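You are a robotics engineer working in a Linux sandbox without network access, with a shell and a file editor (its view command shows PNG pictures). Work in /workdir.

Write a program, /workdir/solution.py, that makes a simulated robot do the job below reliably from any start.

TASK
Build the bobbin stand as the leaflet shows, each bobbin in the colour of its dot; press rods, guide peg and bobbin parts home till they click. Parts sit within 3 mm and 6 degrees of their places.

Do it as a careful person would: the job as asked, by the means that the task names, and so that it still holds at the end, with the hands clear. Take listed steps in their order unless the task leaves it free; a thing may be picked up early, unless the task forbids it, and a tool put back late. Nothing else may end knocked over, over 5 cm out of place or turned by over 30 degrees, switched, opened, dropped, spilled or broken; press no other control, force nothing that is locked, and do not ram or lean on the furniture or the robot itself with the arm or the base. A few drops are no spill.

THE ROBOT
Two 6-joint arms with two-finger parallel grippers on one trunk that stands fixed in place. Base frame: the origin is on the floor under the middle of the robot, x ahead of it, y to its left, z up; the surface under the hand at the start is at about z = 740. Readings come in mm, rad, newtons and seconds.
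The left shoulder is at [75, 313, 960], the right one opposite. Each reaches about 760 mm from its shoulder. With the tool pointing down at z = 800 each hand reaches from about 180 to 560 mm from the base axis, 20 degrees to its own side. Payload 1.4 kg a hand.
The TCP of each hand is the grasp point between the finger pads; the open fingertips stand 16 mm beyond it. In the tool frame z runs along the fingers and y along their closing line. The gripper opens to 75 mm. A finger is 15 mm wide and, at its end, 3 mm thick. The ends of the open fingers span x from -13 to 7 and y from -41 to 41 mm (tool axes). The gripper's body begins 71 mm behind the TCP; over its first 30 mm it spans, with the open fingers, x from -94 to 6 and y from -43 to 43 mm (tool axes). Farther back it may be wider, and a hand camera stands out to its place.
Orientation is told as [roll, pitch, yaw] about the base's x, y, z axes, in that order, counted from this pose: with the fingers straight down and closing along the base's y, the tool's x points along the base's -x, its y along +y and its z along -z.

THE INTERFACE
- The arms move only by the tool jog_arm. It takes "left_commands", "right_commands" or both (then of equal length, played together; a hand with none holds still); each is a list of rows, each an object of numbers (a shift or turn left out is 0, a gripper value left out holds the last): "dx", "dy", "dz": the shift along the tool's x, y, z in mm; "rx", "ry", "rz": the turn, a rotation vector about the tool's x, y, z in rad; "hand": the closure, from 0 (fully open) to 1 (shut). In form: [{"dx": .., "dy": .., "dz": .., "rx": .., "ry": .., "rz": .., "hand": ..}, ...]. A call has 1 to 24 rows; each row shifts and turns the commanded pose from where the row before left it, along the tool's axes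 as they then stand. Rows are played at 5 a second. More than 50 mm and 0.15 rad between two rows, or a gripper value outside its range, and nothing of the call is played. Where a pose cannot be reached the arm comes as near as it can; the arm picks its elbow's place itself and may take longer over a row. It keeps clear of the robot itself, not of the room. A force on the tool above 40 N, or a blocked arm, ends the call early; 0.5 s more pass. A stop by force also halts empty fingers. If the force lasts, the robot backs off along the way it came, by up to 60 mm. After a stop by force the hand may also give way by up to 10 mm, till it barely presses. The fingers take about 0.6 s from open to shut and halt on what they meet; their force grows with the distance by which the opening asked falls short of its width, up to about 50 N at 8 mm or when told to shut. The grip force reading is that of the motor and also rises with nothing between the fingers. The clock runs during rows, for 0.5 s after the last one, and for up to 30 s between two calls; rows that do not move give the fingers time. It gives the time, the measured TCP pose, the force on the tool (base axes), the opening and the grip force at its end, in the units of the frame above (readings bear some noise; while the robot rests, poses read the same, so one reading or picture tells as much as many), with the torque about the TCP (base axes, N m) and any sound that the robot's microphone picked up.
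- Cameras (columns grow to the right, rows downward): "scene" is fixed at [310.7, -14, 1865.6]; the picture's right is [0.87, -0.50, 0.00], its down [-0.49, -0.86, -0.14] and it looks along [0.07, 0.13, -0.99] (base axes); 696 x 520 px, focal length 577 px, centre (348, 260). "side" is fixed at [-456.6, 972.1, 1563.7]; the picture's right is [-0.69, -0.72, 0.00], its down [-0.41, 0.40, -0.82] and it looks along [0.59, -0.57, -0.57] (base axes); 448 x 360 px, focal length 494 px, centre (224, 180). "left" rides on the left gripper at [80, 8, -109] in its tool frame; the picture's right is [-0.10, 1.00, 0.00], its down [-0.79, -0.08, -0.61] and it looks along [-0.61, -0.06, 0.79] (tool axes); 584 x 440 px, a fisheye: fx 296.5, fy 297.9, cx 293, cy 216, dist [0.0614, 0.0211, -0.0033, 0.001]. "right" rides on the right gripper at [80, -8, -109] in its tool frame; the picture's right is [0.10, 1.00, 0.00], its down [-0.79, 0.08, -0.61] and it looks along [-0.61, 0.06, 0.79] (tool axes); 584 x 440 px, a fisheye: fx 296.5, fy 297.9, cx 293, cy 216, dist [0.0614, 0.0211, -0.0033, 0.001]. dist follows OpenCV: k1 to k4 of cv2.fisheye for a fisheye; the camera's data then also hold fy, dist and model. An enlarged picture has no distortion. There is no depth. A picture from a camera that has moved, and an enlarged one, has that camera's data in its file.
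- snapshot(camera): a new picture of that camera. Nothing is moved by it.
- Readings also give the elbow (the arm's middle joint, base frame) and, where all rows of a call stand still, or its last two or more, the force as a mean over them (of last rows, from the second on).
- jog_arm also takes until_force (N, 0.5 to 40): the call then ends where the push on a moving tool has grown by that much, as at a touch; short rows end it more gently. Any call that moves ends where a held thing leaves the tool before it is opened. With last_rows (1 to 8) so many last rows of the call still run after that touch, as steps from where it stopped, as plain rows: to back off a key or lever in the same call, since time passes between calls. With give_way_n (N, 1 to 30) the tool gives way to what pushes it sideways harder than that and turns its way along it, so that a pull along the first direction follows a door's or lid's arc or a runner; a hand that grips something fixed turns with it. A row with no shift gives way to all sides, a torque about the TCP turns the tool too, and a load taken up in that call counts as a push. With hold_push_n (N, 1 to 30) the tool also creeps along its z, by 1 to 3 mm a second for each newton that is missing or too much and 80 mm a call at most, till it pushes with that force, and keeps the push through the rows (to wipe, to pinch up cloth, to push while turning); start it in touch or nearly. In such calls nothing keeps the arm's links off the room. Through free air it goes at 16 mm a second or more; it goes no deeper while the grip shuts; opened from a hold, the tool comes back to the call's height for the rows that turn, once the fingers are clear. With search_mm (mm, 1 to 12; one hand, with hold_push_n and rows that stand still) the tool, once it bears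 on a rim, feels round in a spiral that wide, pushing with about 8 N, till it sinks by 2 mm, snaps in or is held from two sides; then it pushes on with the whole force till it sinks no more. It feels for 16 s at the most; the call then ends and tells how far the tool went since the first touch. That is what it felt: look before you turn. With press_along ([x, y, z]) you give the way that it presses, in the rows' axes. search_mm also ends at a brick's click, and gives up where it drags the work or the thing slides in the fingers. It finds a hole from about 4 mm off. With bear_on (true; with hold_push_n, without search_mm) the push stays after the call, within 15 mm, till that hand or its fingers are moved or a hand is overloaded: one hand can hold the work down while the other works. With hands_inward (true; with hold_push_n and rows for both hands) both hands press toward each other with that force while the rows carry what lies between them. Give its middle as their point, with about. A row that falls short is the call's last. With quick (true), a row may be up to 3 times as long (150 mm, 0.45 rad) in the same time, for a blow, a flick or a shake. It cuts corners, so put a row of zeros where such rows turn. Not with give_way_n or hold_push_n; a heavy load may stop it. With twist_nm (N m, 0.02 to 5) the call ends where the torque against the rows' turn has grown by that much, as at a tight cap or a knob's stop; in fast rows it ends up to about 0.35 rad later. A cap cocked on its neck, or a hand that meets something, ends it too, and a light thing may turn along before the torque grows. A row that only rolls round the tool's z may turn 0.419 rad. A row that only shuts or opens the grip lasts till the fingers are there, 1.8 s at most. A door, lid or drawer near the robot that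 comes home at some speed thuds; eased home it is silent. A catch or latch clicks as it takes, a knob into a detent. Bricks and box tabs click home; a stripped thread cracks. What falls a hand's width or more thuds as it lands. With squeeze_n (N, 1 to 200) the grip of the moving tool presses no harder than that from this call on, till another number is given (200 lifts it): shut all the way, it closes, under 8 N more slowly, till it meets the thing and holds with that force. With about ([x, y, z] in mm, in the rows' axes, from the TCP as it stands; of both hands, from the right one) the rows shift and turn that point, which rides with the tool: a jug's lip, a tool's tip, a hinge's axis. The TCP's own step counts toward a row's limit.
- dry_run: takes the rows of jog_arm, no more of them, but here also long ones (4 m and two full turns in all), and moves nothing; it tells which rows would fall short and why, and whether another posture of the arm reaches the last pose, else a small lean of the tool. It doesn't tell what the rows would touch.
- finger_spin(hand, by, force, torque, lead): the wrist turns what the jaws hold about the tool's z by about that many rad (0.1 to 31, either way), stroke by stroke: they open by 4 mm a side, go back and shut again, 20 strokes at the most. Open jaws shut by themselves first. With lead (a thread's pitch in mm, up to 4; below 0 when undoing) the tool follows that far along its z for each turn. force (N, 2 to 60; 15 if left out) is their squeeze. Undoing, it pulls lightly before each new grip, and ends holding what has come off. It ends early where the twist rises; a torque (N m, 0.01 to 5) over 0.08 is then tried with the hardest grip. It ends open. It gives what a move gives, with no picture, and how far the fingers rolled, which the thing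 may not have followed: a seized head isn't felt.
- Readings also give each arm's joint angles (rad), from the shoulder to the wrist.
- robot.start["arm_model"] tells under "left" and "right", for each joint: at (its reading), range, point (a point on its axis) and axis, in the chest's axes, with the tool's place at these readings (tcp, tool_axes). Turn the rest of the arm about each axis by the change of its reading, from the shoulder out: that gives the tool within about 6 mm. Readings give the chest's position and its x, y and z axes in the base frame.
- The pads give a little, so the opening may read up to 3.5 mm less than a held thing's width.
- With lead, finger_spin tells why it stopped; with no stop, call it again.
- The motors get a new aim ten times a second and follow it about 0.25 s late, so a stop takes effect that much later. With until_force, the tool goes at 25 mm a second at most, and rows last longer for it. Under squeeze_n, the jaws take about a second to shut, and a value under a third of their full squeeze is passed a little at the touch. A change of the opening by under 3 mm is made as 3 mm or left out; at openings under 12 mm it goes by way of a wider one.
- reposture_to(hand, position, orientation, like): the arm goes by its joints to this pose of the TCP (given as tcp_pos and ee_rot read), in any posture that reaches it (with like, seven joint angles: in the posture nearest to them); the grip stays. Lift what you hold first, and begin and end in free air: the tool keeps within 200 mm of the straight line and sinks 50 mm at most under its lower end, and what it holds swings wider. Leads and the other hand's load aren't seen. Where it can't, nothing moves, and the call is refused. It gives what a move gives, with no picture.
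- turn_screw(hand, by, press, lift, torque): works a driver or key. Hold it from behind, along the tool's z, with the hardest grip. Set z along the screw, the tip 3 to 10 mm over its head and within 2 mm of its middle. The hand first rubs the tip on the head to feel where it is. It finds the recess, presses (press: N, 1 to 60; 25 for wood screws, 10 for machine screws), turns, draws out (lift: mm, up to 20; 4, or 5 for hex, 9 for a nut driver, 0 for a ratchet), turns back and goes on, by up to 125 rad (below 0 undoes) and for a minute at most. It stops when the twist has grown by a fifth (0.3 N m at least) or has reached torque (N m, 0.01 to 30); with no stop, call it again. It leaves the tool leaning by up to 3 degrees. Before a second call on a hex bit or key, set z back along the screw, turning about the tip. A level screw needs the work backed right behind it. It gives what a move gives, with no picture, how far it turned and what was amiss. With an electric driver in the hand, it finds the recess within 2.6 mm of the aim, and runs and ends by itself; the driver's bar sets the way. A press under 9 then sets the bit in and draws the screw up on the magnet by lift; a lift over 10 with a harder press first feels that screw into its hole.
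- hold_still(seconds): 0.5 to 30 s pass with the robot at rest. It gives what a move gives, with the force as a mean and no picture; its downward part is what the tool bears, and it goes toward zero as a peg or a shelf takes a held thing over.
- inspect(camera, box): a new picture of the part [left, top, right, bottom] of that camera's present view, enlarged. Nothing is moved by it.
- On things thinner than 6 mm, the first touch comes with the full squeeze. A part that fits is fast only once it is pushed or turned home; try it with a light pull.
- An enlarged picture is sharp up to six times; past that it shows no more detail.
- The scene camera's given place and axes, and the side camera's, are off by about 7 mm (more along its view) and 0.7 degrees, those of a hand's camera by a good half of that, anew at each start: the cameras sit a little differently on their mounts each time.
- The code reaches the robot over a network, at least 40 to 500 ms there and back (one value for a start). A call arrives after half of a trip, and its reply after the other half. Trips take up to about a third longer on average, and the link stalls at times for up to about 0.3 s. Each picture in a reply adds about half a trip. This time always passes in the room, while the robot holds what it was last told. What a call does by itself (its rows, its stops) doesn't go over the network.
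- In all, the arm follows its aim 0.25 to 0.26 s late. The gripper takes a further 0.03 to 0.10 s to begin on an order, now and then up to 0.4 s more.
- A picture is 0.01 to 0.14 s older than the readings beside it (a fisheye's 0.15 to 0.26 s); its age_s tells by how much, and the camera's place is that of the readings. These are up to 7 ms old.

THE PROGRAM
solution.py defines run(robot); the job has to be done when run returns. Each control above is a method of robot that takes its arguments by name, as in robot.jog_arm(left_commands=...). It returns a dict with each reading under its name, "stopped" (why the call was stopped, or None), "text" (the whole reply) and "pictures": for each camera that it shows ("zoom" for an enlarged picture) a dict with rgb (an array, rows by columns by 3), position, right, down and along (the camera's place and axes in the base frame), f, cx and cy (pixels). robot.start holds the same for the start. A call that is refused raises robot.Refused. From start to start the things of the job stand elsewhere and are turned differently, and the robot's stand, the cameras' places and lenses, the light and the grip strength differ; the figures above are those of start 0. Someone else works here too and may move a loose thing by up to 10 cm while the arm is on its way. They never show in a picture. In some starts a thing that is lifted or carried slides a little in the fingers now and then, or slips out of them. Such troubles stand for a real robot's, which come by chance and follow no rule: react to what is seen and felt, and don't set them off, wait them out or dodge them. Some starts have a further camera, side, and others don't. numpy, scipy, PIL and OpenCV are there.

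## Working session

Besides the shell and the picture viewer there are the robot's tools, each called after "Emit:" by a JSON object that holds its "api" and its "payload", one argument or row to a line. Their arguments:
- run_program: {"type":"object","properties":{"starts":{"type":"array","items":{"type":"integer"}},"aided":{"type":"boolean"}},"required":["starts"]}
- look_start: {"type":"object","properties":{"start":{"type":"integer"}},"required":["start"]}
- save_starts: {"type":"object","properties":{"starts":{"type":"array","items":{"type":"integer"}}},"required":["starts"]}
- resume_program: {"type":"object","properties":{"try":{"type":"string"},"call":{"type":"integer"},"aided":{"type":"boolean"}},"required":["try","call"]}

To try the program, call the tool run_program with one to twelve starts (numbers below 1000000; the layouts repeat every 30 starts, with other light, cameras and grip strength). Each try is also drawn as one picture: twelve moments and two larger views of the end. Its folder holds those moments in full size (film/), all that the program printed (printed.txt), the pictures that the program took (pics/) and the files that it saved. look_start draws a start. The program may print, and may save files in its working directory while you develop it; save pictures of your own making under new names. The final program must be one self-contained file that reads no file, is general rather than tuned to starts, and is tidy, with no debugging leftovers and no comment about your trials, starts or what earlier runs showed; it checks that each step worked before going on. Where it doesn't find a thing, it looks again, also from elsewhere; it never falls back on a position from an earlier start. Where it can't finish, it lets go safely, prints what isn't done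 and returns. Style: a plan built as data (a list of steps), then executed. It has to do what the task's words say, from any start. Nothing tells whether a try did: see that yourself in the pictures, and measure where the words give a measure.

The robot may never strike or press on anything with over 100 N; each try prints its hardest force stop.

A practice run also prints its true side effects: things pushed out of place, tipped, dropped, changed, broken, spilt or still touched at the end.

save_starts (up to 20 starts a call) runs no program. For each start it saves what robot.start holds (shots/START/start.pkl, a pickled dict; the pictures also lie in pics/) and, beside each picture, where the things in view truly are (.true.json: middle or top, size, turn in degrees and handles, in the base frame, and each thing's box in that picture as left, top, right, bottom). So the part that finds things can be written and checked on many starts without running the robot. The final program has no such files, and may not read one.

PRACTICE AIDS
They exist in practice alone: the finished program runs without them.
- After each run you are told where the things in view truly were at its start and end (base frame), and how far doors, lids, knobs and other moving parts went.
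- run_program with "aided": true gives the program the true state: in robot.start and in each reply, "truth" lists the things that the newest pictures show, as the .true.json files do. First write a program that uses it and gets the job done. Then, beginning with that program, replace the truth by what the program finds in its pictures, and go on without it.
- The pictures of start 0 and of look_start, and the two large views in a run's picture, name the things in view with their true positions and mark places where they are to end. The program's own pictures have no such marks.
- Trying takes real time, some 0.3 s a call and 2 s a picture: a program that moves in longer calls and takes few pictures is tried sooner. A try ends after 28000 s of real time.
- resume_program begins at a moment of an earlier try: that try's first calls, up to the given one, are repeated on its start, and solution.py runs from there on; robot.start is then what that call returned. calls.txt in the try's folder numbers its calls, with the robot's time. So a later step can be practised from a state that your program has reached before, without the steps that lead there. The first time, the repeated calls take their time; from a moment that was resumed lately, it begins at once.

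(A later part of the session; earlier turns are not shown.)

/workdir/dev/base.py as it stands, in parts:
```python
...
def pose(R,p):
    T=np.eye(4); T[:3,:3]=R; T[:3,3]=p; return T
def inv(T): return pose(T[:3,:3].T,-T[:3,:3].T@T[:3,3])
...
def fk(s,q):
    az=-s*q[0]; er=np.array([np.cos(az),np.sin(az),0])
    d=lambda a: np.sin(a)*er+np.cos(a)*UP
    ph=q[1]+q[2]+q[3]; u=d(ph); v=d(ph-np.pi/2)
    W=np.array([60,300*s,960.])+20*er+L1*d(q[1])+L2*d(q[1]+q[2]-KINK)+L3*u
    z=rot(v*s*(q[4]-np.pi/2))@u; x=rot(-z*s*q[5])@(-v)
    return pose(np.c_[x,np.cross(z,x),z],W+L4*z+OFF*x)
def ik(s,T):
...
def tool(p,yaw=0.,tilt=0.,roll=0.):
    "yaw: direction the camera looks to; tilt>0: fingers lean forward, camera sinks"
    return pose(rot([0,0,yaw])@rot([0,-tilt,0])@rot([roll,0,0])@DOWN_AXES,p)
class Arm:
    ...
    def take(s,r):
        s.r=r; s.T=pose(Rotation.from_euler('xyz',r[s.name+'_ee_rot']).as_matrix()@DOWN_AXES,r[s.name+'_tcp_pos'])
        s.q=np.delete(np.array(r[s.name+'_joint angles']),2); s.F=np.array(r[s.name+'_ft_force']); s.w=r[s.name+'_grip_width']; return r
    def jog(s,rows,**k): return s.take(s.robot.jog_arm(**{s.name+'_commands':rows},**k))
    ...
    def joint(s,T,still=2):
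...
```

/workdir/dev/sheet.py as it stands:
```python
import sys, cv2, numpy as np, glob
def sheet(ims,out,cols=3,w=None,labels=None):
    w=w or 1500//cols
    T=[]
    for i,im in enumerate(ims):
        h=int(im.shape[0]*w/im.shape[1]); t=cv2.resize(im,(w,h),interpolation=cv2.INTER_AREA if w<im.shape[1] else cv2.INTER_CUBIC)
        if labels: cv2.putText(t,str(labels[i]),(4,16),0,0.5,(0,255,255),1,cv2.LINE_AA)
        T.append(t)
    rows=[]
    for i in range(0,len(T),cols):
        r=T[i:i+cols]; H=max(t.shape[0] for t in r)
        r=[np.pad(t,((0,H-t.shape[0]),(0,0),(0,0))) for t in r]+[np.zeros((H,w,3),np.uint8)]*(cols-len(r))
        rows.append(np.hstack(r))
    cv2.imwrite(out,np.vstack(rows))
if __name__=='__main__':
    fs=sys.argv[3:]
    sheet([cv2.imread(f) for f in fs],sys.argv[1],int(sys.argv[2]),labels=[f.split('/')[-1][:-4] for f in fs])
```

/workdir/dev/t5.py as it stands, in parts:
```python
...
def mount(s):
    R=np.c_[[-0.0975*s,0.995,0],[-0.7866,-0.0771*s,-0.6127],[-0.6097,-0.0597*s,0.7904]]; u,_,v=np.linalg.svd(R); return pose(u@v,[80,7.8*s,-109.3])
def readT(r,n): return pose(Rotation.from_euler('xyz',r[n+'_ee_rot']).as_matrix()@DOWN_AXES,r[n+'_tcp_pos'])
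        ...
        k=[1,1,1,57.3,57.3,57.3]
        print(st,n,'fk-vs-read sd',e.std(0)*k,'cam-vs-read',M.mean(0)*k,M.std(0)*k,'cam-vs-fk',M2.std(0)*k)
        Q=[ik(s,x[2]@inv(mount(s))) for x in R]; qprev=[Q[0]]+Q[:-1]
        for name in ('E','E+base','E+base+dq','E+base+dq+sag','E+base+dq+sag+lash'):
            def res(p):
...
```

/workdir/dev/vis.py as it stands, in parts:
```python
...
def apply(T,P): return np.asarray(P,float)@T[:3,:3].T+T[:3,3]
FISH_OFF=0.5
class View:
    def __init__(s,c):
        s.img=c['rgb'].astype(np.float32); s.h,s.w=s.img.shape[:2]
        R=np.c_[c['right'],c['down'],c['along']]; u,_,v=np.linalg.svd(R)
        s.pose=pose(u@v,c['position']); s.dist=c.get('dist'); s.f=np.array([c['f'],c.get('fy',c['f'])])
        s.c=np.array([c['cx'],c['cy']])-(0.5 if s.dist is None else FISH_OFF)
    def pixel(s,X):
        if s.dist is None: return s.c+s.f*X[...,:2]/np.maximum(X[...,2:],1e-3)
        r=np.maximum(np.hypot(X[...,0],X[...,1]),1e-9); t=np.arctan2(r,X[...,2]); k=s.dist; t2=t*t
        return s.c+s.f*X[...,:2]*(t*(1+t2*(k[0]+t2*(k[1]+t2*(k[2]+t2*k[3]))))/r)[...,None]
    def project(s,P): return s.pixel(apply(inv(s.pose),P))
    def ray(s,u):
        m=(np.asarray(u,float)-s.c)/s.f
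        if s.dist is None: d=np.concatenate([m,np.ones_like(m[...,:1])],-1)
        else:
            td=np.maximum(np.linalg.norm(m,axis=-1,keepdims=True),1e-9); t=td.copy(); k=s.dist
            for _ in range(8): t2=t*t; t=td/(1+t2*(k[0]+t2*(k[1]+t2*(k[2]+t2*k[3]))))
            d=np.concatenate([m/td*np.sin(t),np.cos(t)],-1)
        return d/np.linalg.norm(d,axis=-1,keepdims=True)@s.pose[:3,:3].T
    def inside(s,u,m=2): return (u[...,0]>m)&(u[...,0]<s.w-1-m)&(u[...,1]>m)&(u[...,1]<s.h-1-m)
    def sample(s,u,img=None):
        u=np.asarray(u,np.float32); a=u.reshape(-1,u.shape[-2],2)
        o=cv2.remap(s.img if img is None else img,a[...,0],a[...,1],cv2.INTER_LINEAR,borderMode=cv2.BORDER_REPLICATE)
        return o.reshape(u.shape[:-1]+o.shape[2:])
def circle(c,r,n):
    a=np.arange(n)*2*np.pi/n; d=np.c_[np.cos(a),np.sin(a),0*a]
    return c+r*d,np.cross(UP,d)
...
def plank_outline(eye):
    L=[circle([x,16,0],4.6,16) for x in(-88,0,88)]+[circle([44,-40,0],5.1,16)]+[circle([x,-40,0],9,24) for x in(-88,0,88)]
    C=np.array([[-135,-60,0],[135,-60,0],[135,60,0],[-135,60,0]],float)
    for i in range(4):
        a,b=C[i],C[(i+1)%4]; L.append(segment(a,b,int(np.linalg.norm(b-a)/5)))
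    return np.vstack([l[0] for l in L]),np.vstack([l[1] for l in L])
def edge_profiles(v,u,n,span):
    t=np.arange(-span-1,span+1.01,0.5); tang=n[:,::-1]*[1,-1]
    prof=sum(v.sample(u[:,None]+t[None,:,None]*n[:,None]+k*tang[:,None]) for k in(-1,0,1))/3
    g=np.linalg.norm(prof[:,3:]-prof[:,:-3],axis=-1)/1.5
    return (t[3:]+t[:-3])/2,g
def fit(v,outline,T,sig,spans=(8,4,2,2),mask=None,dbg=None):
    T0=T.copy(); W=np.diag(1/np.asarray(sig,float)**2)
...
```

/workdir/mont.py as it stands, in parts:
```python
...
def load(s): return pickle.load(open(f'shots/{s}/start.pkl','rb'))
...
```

```bash
cd /workdir
cat > dev/t6.py <<'EOF'
exec(open('dev/base.py').read()); exec(open('dev/vis.py').read())
from sheet import sheet
out=pickle.load(open('dev/cal.pkl','rb')); ims=[]
for s in range(3):
    P,log=pickle.load(open(f'runs/005_start{s}/log.pkl','rb')); rec=out[s][1]; i=-1; acc={}
    for n,r,c in log[1:]:
        v=View(c)
        if 'zoom' not in n: i+=1; vf=v
        T=rec[i][5]; d={}
        T,H,q,e=fit(v,plank_outline,T,[10]*3+[.1]*3,spans=(3,2,2),dbg=d)
        P=d['P']; M=inv(v.pose)@T
        cen=np.array([[x,16,0] for x in(-88,0,88)]+[[44,-40,0]]+[[x,-40,0] for x in(-88,0,88)])
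        k=np.linalg.norm(P[:,None]-cen,axis=-1).argmin(1); circ=np.linalg.norm(P-cen[k],axis=1)<10
        o=np.where(circ[:,None],P-cen[k],np.where((abs(P[:,0])>134.9)[:,None],P*[1,0,0],P*[0,1,0])); o/=np.linalg.norm(o,axis=1,keepdims=True)
        sc=((v.pixel(apply(M,P+.1*o))-d['u'])*d['n']).sum(1)/.1; eye=inv(M)[:3,3]; near=((eye-P)*o).sum(1)>0
        lab=np.where(circ,np.where(k<3,'hole',np.where(k==3,'peg','dot')),np.where(near,'near','far'))
        for l,rr,ss in zip(lab,d['res'],sc):
            if abs(rr)<1.5: acc.setdefault((n,l),[]).append((rr*np.sign(ss),rr/ss))
        if 'zoom' in n and s==0 and len(ims)<2:
            u=v.project(apply(T,[[-135,-60,0],[135,-60,0],[135,60,0],[-135,60,0]])); 
            for x,y in u[v.inside(u,30)].astype(int)[:1]: ims.append(cv2.resize(c['rgb'][y-30:y+30,x-30:x+30,::-1],None,fx=6,fy=6,interpolation=cv2.INTER_NEAREST))
        if 'zoom' in n:
            # fisheye vs zoom offset
            g=np.stack(np.meshgrid(np.arange(v.w),np.arange(v.h)),-1).astype(float); w=vf.sample(vf.project(vf.pose[:3,3]+100*v.ray(g))).mean(-1)
            sh,_=cv2.phaseCorrelate(w[100:484,100:484].astype(np.float64),cv2.GaussianBlur(v.img.mean(-1),(0,0),1)[100:484,100:484].astype(np.float64),cv2.createHanningWindow((384,384),cv2.CV_64F)); acc.setdefault((n,'shift'),[]).append(sh)
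    for k in sorted(acc): a=np.array(acc[k]); print(s,k[0],k[1],len(a),a.mean(0),a.std(0))
    for side in('left','right'):
        I=np.array([c['rgb'][150:260,170:430] for n,r,c in log[1:] if n==side]).astype(np.float32)
        if s==0: ims.append(I.mean(0).astype(np.uint8)[...,::-1]); ims.append(I.max(0).astype(np.uint8)[...,::-1])
sheet(ims,'pics/a.png',3)
EOF
python3 dev/t6.py
```

```text
0 left dot 2483 [-0.028 -0.03 ] [0.293 0.38 ]
0 left far 3820 [-0.078 -0.097] [0.298 0.44 ]
0 left hole 1629 [-0.413 -0.423] [0.271 0.299]
0 left near 1040 [-0.004 -0.006] [0.212 0.193]
0 left peg 576 [-0.448 -0.476] [0.268 0.336]
0 leftzoom dot 407 [-0.003  0.019] [0.52  0.383]
0 leftzoom far 623 [-0.054 -0.033] [0.288 0.231]
0 leftzoom hole 267 [-0.308 -0.177] [0.399 0.223]
0 leftzoom near 141 [-0.142 -0.05 ] [0.318 0.105]
0 leftzoom peg 96 [-0.31  -0.185] [0.418 0.239]
0 leftzoom shift 6 [0.415 0.374] [0.068 0.084]
0 right dot 2456 [0.128 0.178] [0.517 1.079]
0 right far 3441 [-0.034 -0.064] [0.294 0.684]
0 right hole 1681 [-0.679 -0.798] [0.365 0.723]
0 right near 1756 [0.042 0.042] [0.19  0.198]
0 right peg 565 [-0.791 -0.803] [0.345 0.933]
0 rightzoom dot 408 [0.083 0.073] [0.661 0.485]
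0 rightzoom far 480 [-0.029 -0.024] [0.266 0.295]
0 rightzoom hole 285 [-0.755 -0.578] [0.31  0.293]
0 rightzoom near 304 [-0.02  -0.006] [0.235 0.111]
0 rightzoom peg 89 [-0.682 -0.414] [0.43  0.262]
0 rightzoom shift 6 [0.257 0.42 ] [0.06  0.169]
1 left dot 2449 [0.055 0.124] [0.399 0.728]
1 left far 3637 [-0.109 -0.131] [0.271 7.579]
1 left hole 1617 [-0.692 -0.672] [0.317 1.216]
1 left near 1267 [0.007 0.007] [0.28  0.238]
1 left peg 568 [-0.718 -0.864] [0.324 0.429]
1 leftzoom dot 411 [0.052 0.054] [0.745 0.695]
1 leftzoom far 520 [-0.099 -0.076] [0.324 0.414]
1 leftzoom hole 248 [-0.603 -0.38 ] [0.446 0.298]
1 leftzoom near 211 [-0.015 -0.007] [0.146 0.067]
1 leftzoom peg 95 [-0.692 -0.52 ] [0.384 0.323]
1 leftzoom shift 6 [0.392 0.377] [0.092 0.064]
1 right dot 2421 [0.009 0.023] [0.296 0.416]
1 right far 3527 [-0.049 -0.081] [0.291 0.454]
1 right hole 1633 [-0.626 -0.699] [0.342 0.365]
1 right near 1429 [0.008 0.018] [0.225 0.206]
1 right peg 573 [-0.672 -0.7  ] [0.366 0.515]
1 rightzoom dot 406 [0.021 0.034] [0.464 0.327]
1 rightzoom far 589 [-0.089 -0.062] [0.351 0.281]
1 rightzoom hole 265 [-0.547 -0.407] [0.406 0.323]
1 rightzoom near 171 [0.05  0.025] [0.148 0.072]
1 rightzoom peg 95 [-0.643 -0.414] [0.44  0.354]
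1 rightzoom shift 6 [0.358 0.358] [0.012 0.07 ]
2 left dot 2482 [ 0.053 -0.337] [ 0.421 22.566]
2 left far 3826 [-0.086 -0.14 ] [0.33  3.621]
2 left hole 1625 [-0.674 55.577] [   0.385 2287.192]
2 left near 1055 [-0.021 -0.012] [0.282 0.287]
2 left peg 562 [-0.71  -0.739] [0.38  1.485]
2 leftzoom dot 416 [0.067 0.034] [0.549 0.485]
2 leftzoom far 627 [-0.08 -0.27] [0.323 6.871]
2 leftzoom hole 279 [-0.641 -0.427] [0.416 0.329]
2 leftzoom near 141 [0.028 0.014] [0.427 0.196]
2 leftzoom peg 88 [-0.612 -0.308] [0.534 0.269]
2 leftzoom shift 6 [0.311 0.34 ] [0.153 0.195]
2 right dot 2536 [-0.006 -0.149] [ 0.515 12.128]
2 right far 3445 [-0.124 -0.26 ] [0.298 6.716]
2 right hole 1635 [-0.644 -0.775] [0.351 0.417]
2 right near 1867 [0.005 0.003] [0.164 0.195]
2 right peg 575 [-0.632 -1.022] [0.321 1.4  ]
2 rightzoom dot 374 [ 0.013 -0.004] [0.882 1.034]
2 rightzoom far 481 [-0.042 -0.026] [0.208 0.689]
2 rightzoom hole 250 [-0.576 -0.415] [0.476 0.315]
2 rightzoom near 249 [ 0.    -0.002] [0.112 0.062]
2 rightzoom peg 94 [-0.656 -0.558] [0.399 0.353]
2 rightzoom shift 6 [0.408 0.385] [0.126 0.072]
```

View /workdir/pics/a.png

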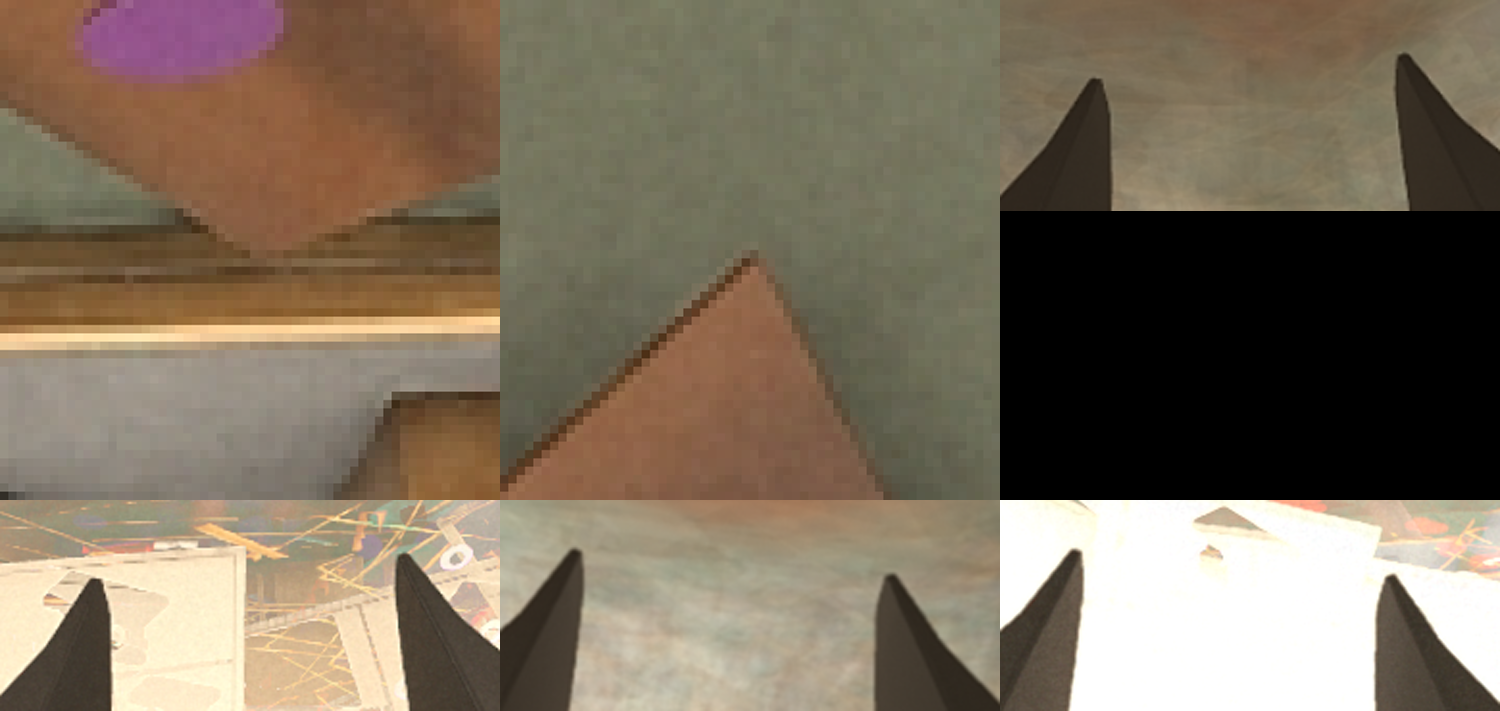

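```bash
cd /workdir; cat > dev/t6.py <<'EOF'
exec(open('dev/base.py').read()); exec(open('dev/vis.py').read())
out=pickle.load(open('dev/cal.pkl','rb'))
for gam in (1,1.6,2.2):
  acc={}
  for s in range(3):
    P,log=pickle.load(open(f'runs/005_start{s}/log.pkl','rb')); rec=out[s][1]; i=-1
    for n,r,c in log[1:]:
        v=View(c); v.img=(255*(v.img/255)**gam*(1 if gam==1 else 1.5)).astype(np.float32)
        if 'zoom' not in n: i+=1; vf=v
        T=rec[i][5]; d={}
        T,H,q,e=fit(v,plank_outline,T,[10]*3+[.1]*3,spans=(3,2,2),dbg=d)
        P=d['P']; M=inv(v.pose)@T; z='zoom' if 'zoom' in n else 'fish'
        cen=np.array([[x,16,0] for x in(-88,0,88)]+[[44,-40,0]]+[[x,-40,0] for x in(-88,0,88)])
        for k,cc in enumerate(cen):
            m=(np.linalg.norm(P-cc,axis=1)<10)&(abs(d['res'])<2)
            if m.sum()<14: continue
            o=(P[m]-cc); o/=np.linalg.norm(o,axis=1,keepdims=True); sc=((v.pixel(apply(M,P[m]+.1*o))-d['u'][m])*d['n'][m]).sum(1)
            x=np.linalg.lstsq(np.c_[d['n'][m],np.sign(sc)],d['res'][m],rcond=None)[0]
            up=(v.pixel(apply(M,cc+[0,0,1]))-v.pixel(apply(M,cc))); rad=(v.pixel(apply(M,cc))-[v.w/2,v.h/2])/300
            acc.setdefault((z,['hole','hole','hole','hole','or','te','pu'][k]),[]).append(np.r_[x,up,rad])
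        if z=='zoom' and gam==1:
            g=np.stack(np.meshgrid(np.arange(v.w),np.arange(v.h)),-1).astype(float); w=vf.sample(vf.project(vf.pose[:3,3]+100*v.ray(g))).mean(-1)
            W=np.eye(2,3,dtype=np.float32); _,W=cv2.findTransformECC(w[60:520,60:520].astype(np.float32),cv2.GaussianBlur(v.img.mean(-1),(0,0),1)[60:520,60:520],W,cv2.MOTION_AFFINE)
            if i<14 or i>65: print(v.f,v.c,W.ravel(),W@[230,230,1]-230)
  for k in sorted(acc):
    a=np.array(acc[k]); A=np.r_[np.c_[np.ones(len(a)),0*a[:,0],a[:,3],a[:,5]],np.c_[0*a[:,0],np.ones(len(a)),a[:,4],a[:,6]]]; y=np.r_[a[:,0],a[:,1]]; b=np.linalg.lstsq(A,y,rcond=None)[0]
    print(gam,k,len(a),'mean',a[:,:3].mean(0),'sd',a[:,:3].std(0),'shift,height,radial',b,(y-A@b).std().round(3))
EOF
python3 dev/t6.py
```

```text
[457.7 457.7] [291.3 429.5] [ 1.     0.     0.25  -0.     1.002 -0.184] [0.245 0.136]
[457.7 457.7] [291.3 429.5] [ 0.999 -0.     0.856  0.001  0.999  0.342] [0.453 0.331]
[457.7 457.7] [291.3 429.5] [ 1.     0.001  0.02  -0.001  1.     0.678] [0.162 0.39 ]
[457.7 457.7] [291.3 429.5] [ 0.999 -0.001  0.838 -0.     1.001  0.07 ] [0.524 0.161]
[457.7 457.7] [291.3 429.5] [ 1.     0.     0.271 -0.001  1.     0.399] [0.261 0.21 ]
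[457.7 457.7] [291.3 429.5] [ 1.001  0.001 -0.197  0.001  1.001 -0.184] [0.335 0.395]
[457.7 457.7] [291.3 429.5] [ 0.999 -0.001  0.904 -0.     1.     0.366] [0.521 0.392]
[457.7 457.7] [291.3 429.5] [1.    0.001 0.272 0.001 1.    0.426] [0.402 0.636]
[457.7 457.7] [291.3 429.5] [ 1.     0.002 -0.338 -0.001  1.003 -0.223] [-0.027  0.186]
1 ('fish', 'hole') 834 mean [ 0.012 -0.075 -0.645] sd [0.259 0.266 0.205] shift,height,radial [0.013 0.014 0.008 0.29 ] 0.256
1 ('fish', 'or') 196 mean [-0.065  0.281  0.095] sd [0.318 0.356 0.142] shift,height,radial [-0.05   0.11   0.381  0.325] 0.285
1 ('fish', 'pu') 209 mean [-0.046  0.313 -0.016] sd [0.293 0.302 0.091] shift,height,radial [0.002 0.003 0.53  0.336] 0.236
1 ('fish', 'te') 216 mean [-0.043  0.227  0.03 ] sd [0.275 0.281 0.064] shift,height,radial [-0.013  0.123  0.342  0.485] 0.252
1 ('zoom', 'hole') 138 mean [ 0.132 -0.058 -0.605] sd [0.343 0.321 0.23 ] shift,height,radial [ 0.133 -0.104  0.039  0.047] 0.331
1 ('zoom', 'or') 32 mean [0.112 0.389 0.066] sd [0.341 0.617 0.115] shift,height,radial [0.09  0.073 0.254 0.129] 0.467
1 ('zoom', 'pu') 35 mean [ 0.075  0.484 -0.02 ] sd [0.486 0.539 0.117] shift,height,radial [ 0.137 -0.077  0.509  0.369] 0.394
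1 ('zoom', 'te') 36 mean [0.069 0.407 0.055] sd [0.473 0.538 0.085] shift,height,radial [ 0.102 -0.071  0.423  0.55 ] 0.44
1.6 ('fish', 'hole') 836 mean [-0.006 -0.101 -0.372] sd [0.192 0.177 0.131] shift,height,radial [-0.005 -0.02   0.01   0.271] 0.177
1.6 ('fish', 'or') 196 mean [-0.062  0.221  0.015] sd [0.29  0.285 0.16 ] shift,height,radial [-0.047  0.069  0.364  0.343] 0.224
1.6 ('fish', 'pu') 209 mean [-0.051  0.297 -0.173] sd [0.26  0.244 0.1  ] shift,height,radial [-0.005  0.006  0.501  0.323] 0.184
1.6 ('fish', 'te') 216 mean [-0.069  0.21  -0.057] sd [0.218 0.217 0.064] shift,height,radial [-0.04   0.112  0.33   0.473] 0.185
1.6 ('zoom', 'hole') 138 mean [ 0.105 -0.069 -0.428] sd [0.302 0.285 0.186] shift,height,radial [ 0.105 -0.094  0.024  0.067] 0.292
1.6 ('zoom', 'or') 32 mean [0.    0.349 0.017] sd [0.312 0.559 0.116] shift,height,radial [-0.029  0.051  0.254  0.272] 0.399
1.6 ('zoom', 'pu') 35 mean [-0.     0.458 -0.129] sd [0.374 0.482 0.121] shift,height,radial [ 0.058 -0.052  0.465  0.378] 0.296
1.6 ('zoom', 'te') 36 mean [-0.009  0.42  -0.   ] sd [0.377 0.469 0.082] shift,height,radial [0.022 0.003 0.375 0.568] 0.354
2.2 ('fish', 'hole') 834 mean [-0.008 -0.1   -0.188] sd [0.155 0.136 0.106] shift,height,radial [-0.008 -0.028  0.016  0.256] 0.137
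2.2 ('fish', 'or') 196 mean [-0.048  0.206 -0.074] sd [0.266 0.255 0.186] shift,height,radial [-0.033  0.023  0.377  0.287] 0.195
2.2 ('fish', 'pu') 209 mean [-0.04   0.308 -0.314] sd [0.248 0.219 0.115] shift,height,radial [0.005 0.045 0.476 0.353] 0.159
2.2 ('fish', 'te') 216 mean [-0.077  0.231 -0.141] sd [0.174 0.196 0.058] shift,height,radial [-0.047  0.121  0.348  0.478] 0.142
2.2 ('zoom', 'hole') 138 mean [ 0.059 -0.094 -0.294] sd [0.235 0.258 0.175] shift,height,radial [ 0.059 -0.119  0.027  0.142] 0.241
2.2 ('zoom', 'or') 32 mean [-0.013  0.314 -0.022] sd [0.287 0.514 0.137] shift,height,radial [-0.041  0.071  0.216  0.298] 0.362
2.2 ('zoom', 'pu') 35 mean [-0.035  0.418 -0.222] sd [0.355 0.433 0.124] shift,height,radial [ 0.022 -0.024  0.409  0.435] 0.245
2.2 ('zoom', 'te') 36 mean [-0.034  0.426 -0.051] sd [0.319 0.415 0.093] shift,height,radial [-0.004 -0.011  0.389  0.52 ] 0.287
```

```bash
cd /workdir
cat > dev/truth.py <<'EOF'
import json, pickle, numpy as np
def things(s):
    import glob
    T={}
    for f in glob.glob(f'shots/{s}/pics/000_*.true.json'):
        for t in json.load(open(f))['things']: T[(t['name'],tuple(t['centre']))]=t
    return list(T.values())
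if __name__=='__main__':
  for s in range(20):
    T=things(s); P=[t for t in T if 'plank' in t['name']][0]; a=np.radians(P['yaw']); R=np.array([[np.cos(a),-np.sin(a)],[np.sin(a),np.cos(a)]])
    H=np.array([[-88,16],[0,16],[88,16],[44,-40]])@R.T+P['centre'][:2]
    d=lambda p,s: np.linalg.norm(np.atleast_2d(p)[:,:2]-[60,300*s],axis=1).astype(int).tolist()
    g=lambda n: np.array([t['centre'] for t in T if n in t['name']])
    print(s,'holes R',d(H,-1),'L',d(H,1),'| R: rod',d(g('rod'),-1),'peg',d(g('peg'),-1),'core',d([t['centre'] for t in T if t['name'].endswith('core')],-1),'rail',d(g('rail'),-1),'| L: whorl',d(g('whorl'),1),'end',d([t['centre'] for t in T if t['name'].endswith('end')],1))
EOF
python3 dev/truth.py
cat > dev/e3.py <<'EOF'
def run(robot):
    L,R=Arm(robot,'left'),Arm(robot,'right'); log=[]
    def snap(a,tag,box=None):
        c=robot.inspect(camera=a.name,box=box)['pictures']['zoom'] if box else robot.snapshot(camera=a.name)['pictures'][a.name]
        log.append((tag,a.r,c))
    for h in (0,0.25,0.5,0.75,1):
        robot.jog_arm(left_commands=[{'hand':h},{},{}],right_commands=[{'hand':h},{},{}]); L.jog([{}]); R.take(L.r)
        for a in (L,R): snap(a,f'own{a.name}'); snap(a,f'ownz{a.name}',[180,140,400,300])
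    robot.jog_arm(left_commands=[{'hand':0},{},{}],right_commands=[{'hand':0},{},{}])
    R.joint(tool([380,-60,930],0,0))
    L.joint(tool([380,190,930],-1.57,0.75)); print(L.r['text'])
    for yaw in (0,1.5,-0.9,2.4):
        R.joint(tool([380,-60,930],yaw,0)); L.take(R.r); snap(L,'other'); snap(L,'otherz',[190,110,390,350])
    pickle.dump(log,open('log.pkl','wb'))
EOF
cat dev/base.py dev/e3.py > solution.py
```

```text
0 holes R [591, 560, 542, 495] L [282, 357, 436, 375] | R: rod [437, 416, 398] peg [216] core [221, 369, 281] rail [285] | L: whorl [322, 397, 322] end [363, 454, 292]
1 holes R [450, 492, 546, 475] L [339, 416, 497, 481] | R: rod [454, 454, 460] peg [396] core [217, 309, 209] rail [363] | L: whorl [216, 411, 352] end [505, 448, 319]
2 holes R [511, 541, 583, 610] L [488, 416, 351, 422] | R: rod [478, 462, 451] peg [420] core [288, 207, 270] rail [343] | L: whorl [288, 444, 424] end [205, 378, 348]
3 holes R [474, 473, 488, 534] L [593, 510, 428, 492] | R: rod [450, 451, 459] peg [244] core [428, 252, 264] rail [362] | L: whorl [188, 393, 353] end [233, 410, 314]
4 holes R [526, 566, 617, 545] L [383, 468, 555, 525] | R: rod [502, 496, 496] peg [271] core [345, 298, 453] rail [401] | L: whorl [302, 517, 418] end [231, 508, 342]
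5 holes R [477, 545, 618, 551] L [387, 454, 527, 523] | R: rod [515, 501, 490] peg [596] core [321, 212, 244] rail [390] | L: whorl [345, 487, 424] end [256, 363, 354]
6 holes R [660, 574, 487, 522] L [475, 452, 447, 391] | R: rod [477, 469, 465] peg [430] core [302, 234, 221] rail [362] | L: whorl [247, 435, 388] end [221, 478, 344]
7 holes R [546, 521, 510, 569] L [522, 434, 346, 395] | R: rod [505, 505, 510] peg [547] core [266, 459, 280] rail [413] | L: whorl [306, 465, 404] end [244, 536, 335]
8 holes R [544, 526, 522, 466] L [331, 413, 497, 441] | R: rod [458, 452, 450] peg [220] core [198, 274, 191] rail [377] | L: whorl [261, 461, 340] end [244, 372, 360]
9 holes R [415, 475, 543, 474] L [399, 467, 541, 536] | R: rod [446, 440, 441] peg [284] core [178, 232, 260] rail [344] | L: whorl [255, 360, 314] end [206, 474, 187]
10 holes R [485, 508, 544, 474] L [317, 403, 490, 459] | R: rod [471, 459, 452] peg [523] core [238, 182, 309] rail [360] | L: whorl [241, 430, 369] end [188, 497, 337]
11 holes R [562, 638, 716, 653] L [401, 470, 544, 538] | R: rod [561, 545, 531] peg [385] core [275, 328, 415] rail [444] | L: whorl [391, 530, 484] end [297, 426, 619]
12 holes R [524, 516, 524, 574] L [459, 371, 284, 340] | R: rod [468, 460, 456] peg [290] core [305, 297, 211] rail [362] | L: whorl [257, 424, 366] end [167, 450, 287]
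13 holes R [598, 528, 466, 537] L [529, 454, 384, 387] | R: rod [506, 496, 491] peg [530] core [273, 299, 356] rail [407] | L: whorl [309, 462, 419] end [247, 568, 376]
14 holes R [556, 571, 599, 531] L [296, 384, 472, 430] | R: rod [484, 466, 453] peg [326] core [290, 303, 262] rail [366] | L: whorl [309, 497, 225] end [357, 479, 381]
15 holes R [558, 568, 592, 525] L [401, 487, 574, 524] | R: rod [545, 545, 550] peg [514] core [309, 499, 340] rail [454] | L: whorl [318, 570, 420] end [285, 554, 420]
16 holes R [514, 546, 591, 520] L [339, 425, 512, 481] | R: rod [491, 476, 467] peg [493] core [227, 423, 331] rail [377] | L: whorl [311, 466, 416] end [276, 523, 332]
17 holes R [396, 477, 560, 539] L [561, 553, 558, 609] | R: rod [497, 504, 516] peg [299] core [468, 385, 233] rail [419] | L: whorl [281, 489, 395] end [251, 556, 411]
18 holes R [450, 405, 376, 336] L [317, 399, 483, 428] | R: rod [376, 378, 385] peg [250] core [323, 145, 385] rail [288] | L: whorl [206, 390, 291] end [212, 395, 288]
19 holes R [673, 634, 605, 565] L [471, 521, 580, 509] | R: rod [588, 568, 551] peg [308] core [352, 385, 453] rail [468] | L: whorl [327, 528, 463] end [284, 561, 411]
```

Emit:
{"api": "run_program", "payload": {
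  "starts": [0]
}}

```text
start 0: the program ran to its end; ended at 37 s after 46 calls; force stops 0; side effects: none; picture: runs/006_start0/film.png
truly, at the start (base frame, mm): bobbin stand plank middle [374.0, 146.0, 755.0], turned -52.0 degrees; orange bobbin whorl middle [218.0, 581.0, 760.0], turned -97.0 degrees; teal bobbin whorl middle [452.0, 365.0, 760.0], turned 131.0 degrees; purple bobbin whorl middle [293.0, 523.0, 760.0], turned 179.0 degrees; beech top rail middle [327.0, -198.0, 756.0], turned -79.0 degrees; white guide peg middle [246.0, -190.0, 755.0], turned -118.0 degrees; steel bobbin rod middle [452.0, -105.0, 820.0], turned -93.0 degrees; orange bobbin core middle [209.0, -136.0, 763.0], turned -130.0 degrees; orange bobbin end middle [374.0, 483.0, 761.0], turned -168.0 degrees; steel bobbin rod middle [450.0, -155.0, 820.0], turned -93.0 degrees; teal bobbin core middle [395.0, -145.0, 763.0], turned -146.0 degrees; teal bobbin end middle [417.0, 582.0, 761.0], turned -177.0 degrees; steel bobbin rod middle [447.0, -205.0, 820.0], turned -93.0 degrees; purple bobbin core middle [235.0, -80.0, 763.0], turned -91.0 degrees; purple bobbin end middle [343.0, 375.0, 761.0], turned -180.0 degrees; bobbin end tray middle [348.0, 483.0, 748.0], turned -97.0 degrees
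truly, at the end (base frame, mm): bobbin stand plank middle [374.0, 146.0, 755.0], turned -52.0 degrees; orange bobbin whorl middle [218.0, 581.0, 760.0], turned -97.0 degrees; teal bobbin whorl middle [452.0, 365.0, 760.0], turned 131.0 degrees; purple bobbin whorl middle [293.0, 523.0, 760.0], turned 179.0 degrees; beech top rail middle [327.0, -198.0, 756.0], turned -79.0 degrees; white guide peg middle [246.0, -190.0, 755.0], turned -118.0 degrees; steel bobbin rod middle [452.0, -105.0, 820.0], turned -93.0 degrees; orange bobbin core middle [209.0, -136.0, 763.0], turned -130.0 degrees; orange bobbin end middle [374.0, 483.0, 761.0], turned -168.0 degrees; steel bobbin rod middle [450.0, -155.0, 820.0], turned -93.0 degrees; teal bobbin core middle [395.0, -145.0, 763.0], turned -146.0 degrees; teal bobbin end middle [417.0, 582.0, 761.0], turned -177.0 degrees; steel bobbin rod middle [447.0, -205.0, 820.0], turned -93.0 degrees; purple bobbin core middle [235.0, -80.0, 763.0], turned -91.0 degrees; purple bobbin end middle [343.0, 375.0, 761.0], turned -180.0 degrees; bobbin core tray middle [328.0, -178.0, 755.0], turned -93.0 degrees
time: 20.4
left_tcp_pos: [379.5, 191.2, 929.0]
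left_ee_rot: [0.002, -0.745, -1.569]
left_ft_force: [-0.5, 0.0, -0.9]
left_mean force: [-0.68, -0.07, -0.19]
left_wrist_torque: [0.0, 0.0, -0.02]
left_grip_width: 75.0
left_finger_force: 0.1
left_joint angles: [0.089, 0.19, 0.0, 1.88, 0.986, 0.831, -1.445]
left_elbow: [130.1, 294.1, 1219.0]
right_tcp_pos: [379.9, -59.2, 930.6]
right_ee_rot: [0.004, -0.007, 0.0]
right_ft_force: [-1.0, -0.5, 0.8]
right_mean force: [-0.41, -0.15, 0.04]
right_wrist_torque: [0.04, -0.03, -0.02]
right_grip_width: 75.0
right_finger_force: 0.0
right_joint angles: [0.585, 0.663, 0.0, 1.136, 1.335, 1.571, 0.585]
right_elbow: [211.9, -199.0, 1167.9]
left joints allow a turn about the tool's z of: [0.524, -3.665]
chest position: [0.1, 0.1, 960.2]
chest axes: [[1.0, 0.0, 0.0], [0.0, 1.0, 0.0], [0.0, 0.0, 1.0]]
```

```bash
cd /workdir; cat > dev/t7.py <<'EOF'
exec(open('dev/base.py').read()); exec(open('dev/vis.py').read())
from sheet import sheet
log=pickle.load(open('runs/006_start0/log.pkl','rb'))
o=[c['rgb'][...,::-1] for t,r,c in log if t=='other']
z=[c['rgb'][...,::-1] for t,r,c in log if t=='ownzleft']
print([r['left_grip_width'] for t,r,c in log if t=='ownzleft'],[r['left_finger_force'] for t,r,c in log if t=='ownzleft'])
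g=lambda im:(255*(im/255.)**.6).astype(np.uint8)
sheet([g(x[::-1,::-1]) for x in o[:3]]+[g(z[0]),g(z[2]),g(z[4])],'pics/a.png',3)
EOF
python3 dev/t7.py
```

```text
[75.0, 56.0, 38.0, 19.0, 0.0] [0.1, 0.1, 0.0, 0.0, 38.0]
```

View /workdir/pics/a.png

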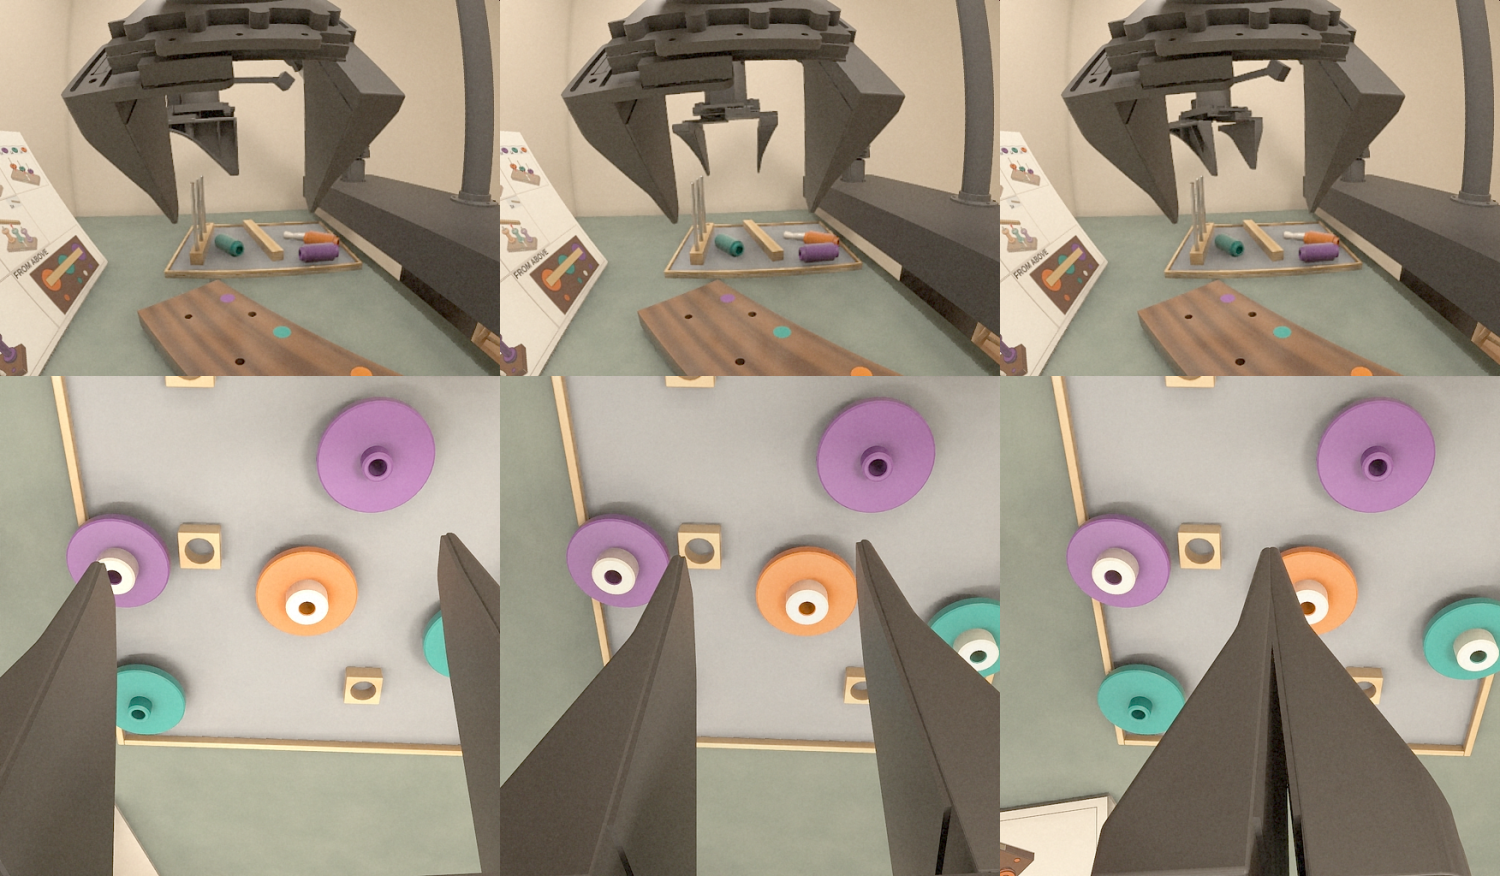

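```bash
cd /workdir
python3 - <<'EOF'
import re
s=open('/workdir/dev/vis.py').read()
s=s.replace("FISH_OFF=0.5","FISH_OFF=0.7")
s=s.replace("circle([x,-40,0],9,24)","circle([x,-40,0.5],9,24)")
s=s.replace("""    g=np.linalg.norm(prof[:,3:]-prof[:,:-3],axis=-1)/1.5
""","""    g=np.linalg.norm(prof[:,3:]-prof[:,:-3],axis=-1)/1.5
    g*=116/(prof.max(-1).mean(1,keepdims=True)+.01)**.545
""").replace("prof=sum(v.sample(u[:,None]+t[None,:,None]*n[:,None]+k*tang[:,None])","prof=sum(v.sample(u[:,None]+t[None,:,None]*n[:,None]+k*tang[:,None],v.lin)")
s=s.replace("s.h,s.w=s.img.shape[:2]","s.h,s.w=s.img.shape[:2]; s.lin=(s.img/255)**2.2")
open('/workdir/dev/vis.py','w').write(s)
s=open('/workdir/dev/t5.py').read()
s=s.replace("Q=[ik(s,x[2]@inv(mount(s))) for x in R]","Q=[ik(s,readT(x[1],n)) for x in R]").replace("('E','E+base','E+base+dq','E+base+dq+sag','E+base+dq+sag+lash')","('E+base+dq+sag+lash',)")
s=s.replace("        print(st,n,'fk-vs","        0 and print(st,n,'fk-vs")
open('/workdir/dev/t5.py','w').write(s)
EOF
python3 dev/t4.py | grep zoom | awk 'NR%3==0'; python3 dev/t5.py
```

```text
  zoom 0.83 0.27 [ 0.268 -0.222  0.386 -0.039 -0.09   0.054]
  zoom 0.96 0.26 [-0.502 -0.559 -0.411 -0.15   0.077  0.078]
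  zoom 0.92 0.29 [ 0.386 -0.277  0.411 -0.017 -0.06  -0.107]
  zoom 0.97 0.24 [-0.382 -0.355  0.318 -0.046  0.105 -0.027]
  zoom 0.97 0.31 [ 0.907 -0.001  0.266  0.012 -0.152 -0.085]
  zoom 0.88 0.31 [-0.069 -0.     0.267  0.018 -0.004  0.057]
  zoom 0.96 0.21 [-0.127  0.214  0.155  0.071  0.048 -0.035]
  zoom 0.88 0.27 [-0.49  -0.156  0.152  0.002  0.073  0.191]
  zoom 0.98 0.3 [ 0.108  0.621 -0.157  0.117 -0.029 -0.08 ]
  zoom 0.99 0.25 [ 0.735  0.236  0.137  0.058 -0.115 -0.119]
  zoom 0.96 0.29 [-0.586 -0.149  0.149 -0.022  0.102  0.022]
  zoom 0.97 0.27 [-0.429  0.036  0.139  0.027  0.089  0.007]
    E+base+dq+sag+lash   [0.465 0.39  0.28  0.144 0.119 0.071]
         [0.44, -2.36, 3.51, 0.37, 0.18, 1.47, 14.71, -5.22, 2.08, 0.05, -1.52, -1.53, -1.61, 0.54, 0.16, 5.36, -0.07, -0.43, -0.0, 0.06, 0.06, 1.03, 0.97, 6.09, -0.15, -0.02, 0.06, 0.03, -0.04, 0.01]
    E+base+dq+sag+lash   [1.294 0.797 0.631 0.252 0.073 0.069]
         [-2.23, 0.9, 6.0, -0.15, -0.06, 0.48, 2.2, 2.02, -3.59, -1.17, -1.04, 1.67, -1.73, 0.2, -0.29, 3.99, 0.26, 0.87, 0.0, 0.03, 0.02, 0.48, 0.49, -1.12, -0.16, -0.02, 0.01, 0.02, -0.06, -0.05]
    E+base+dq+sag+lash   [0.35  0.523 0.268 0.131 0.105 0.072]
         [-2.82, 0.68, 6.76, -0.69, -0.69, 2.39, 5.73, -3.46, 5.43, 0.61, -1.85, -1.98, -1.69, 0.47, 0.64, 0.51, -1.75, -2.7, -0.0, 0.06, 0.15, 0.62, 0.98, -1.2, -0.14, 0.01, 0.05, -0.02, -0.07, 0.03]
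    E+base+dq+sag+lash   [0.499 0.386 0.296 0.114 0.1   0.076]
         [6.23, -0.33, 2.08, -0.2, 1.55, -0.83, 5.27, 3.97, -1.71, -1.04, -0.58, 2.3, -3.0, 0.75, -0.7, 5.24, -1.68, -0.93, -0.0, -0.01, 0.21, 0.44, 0.17, -0.09, -0.17, -0.01, 0.05, 0.06, -0.03, -0.11]
    E+base+dq+sag+lash   [0.473 0.403 0.259 0.152 0.098 0.068]
         [2.61, -1.78, 0.04, 0.44, 0.02, 1.32, 8.12, -3.59, 1.86, 0.16, -1.53, -0.13, -1.16, -0.11, -0.35, 3.07, -1.16, -0.54, -0.0, 0.1, 0.1, 0.67, 1.64, -0.76, -0.15, -0.0, 0.05, 0.07, -0.05, -0.05]
    E+base+dq+sag+lash   [0.45  0.235 0.256 0.074 0.085 0.086]
         [2.12, -1.89, -1.38, -0.21, -0.74, -2.22, 1.5, 0.8, 0.12, -0.7, -0.81, 1.79, -1.4, 0.26, -0.28, 2.24, -2.06, -3.07, 0.0, 0.05, -0.02, 0.63, 0.99, -0.45, -0.2, -0.02, 0.02, 0.01, -0.07, -0.03]
```

```bash
cd /workdir; cat > dev/e4.py <<'EOF'
def run(robot):
    A={n:Arm(robot,n) for n in ('left','right')}; log=[]; rng=np.random.default_rng(2)
    cmd={n:a.T.copy() for n,a in A.items()}
    def go(qs,still):
        rows={}
        for n in range(1,99):
            for k,a in A.items():
                q0=ik(a.s,cmd[k]); rows[k]=a.rows([fk(a.s,q0+(qs[k]-q0)*i/n) for i in range(1,n+1)],cmd[k])
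            if all(np.linalg.norm([r['dx'],r['dy'],r['dz']])<45 and np.linalg.norm([r['rx'],r['ry'],r['rz']])<0.14 for R in rows.values() for r in R): break
        r=robot.jog_arm(left_commands=rows['left']+[{}]*still,right_commands=rows['right']+[{}]*still)
        for k,a in A.items():
            a.take(r); cmd[k]=fk(a.s,qs[k]); log.append((k,still,qs[k].copy(),ik(a.s,a.T),a.F,r['stopped'],[x for x in r if 'reach' in x]))
    for p,t in (([330,260,950],0.),([520,200,930],.6),([560,180,930],1.1),([400,200,950],-.1)):
        base={k:ik(a.s,tool([p[0],p[1]*a.s,p[2]],-.2*a.s,t)) for k,a in A.items()}
        go(base,2); go(base,1)
        for i in range(10):
            amp=.03 if i<6 else .008
            qs={k:base[k]+rng.choice([-1,1],6)*amp*rng.uniform(.3,1,6) for k in A}; go(qs,i%2)
            if i<2: go(qs,1)
    pickle.dump(log,open('log.pkl','wb'))
EOF
cat dev/base.py dev/e4.py > solution.py
```

```text
(no output)
```

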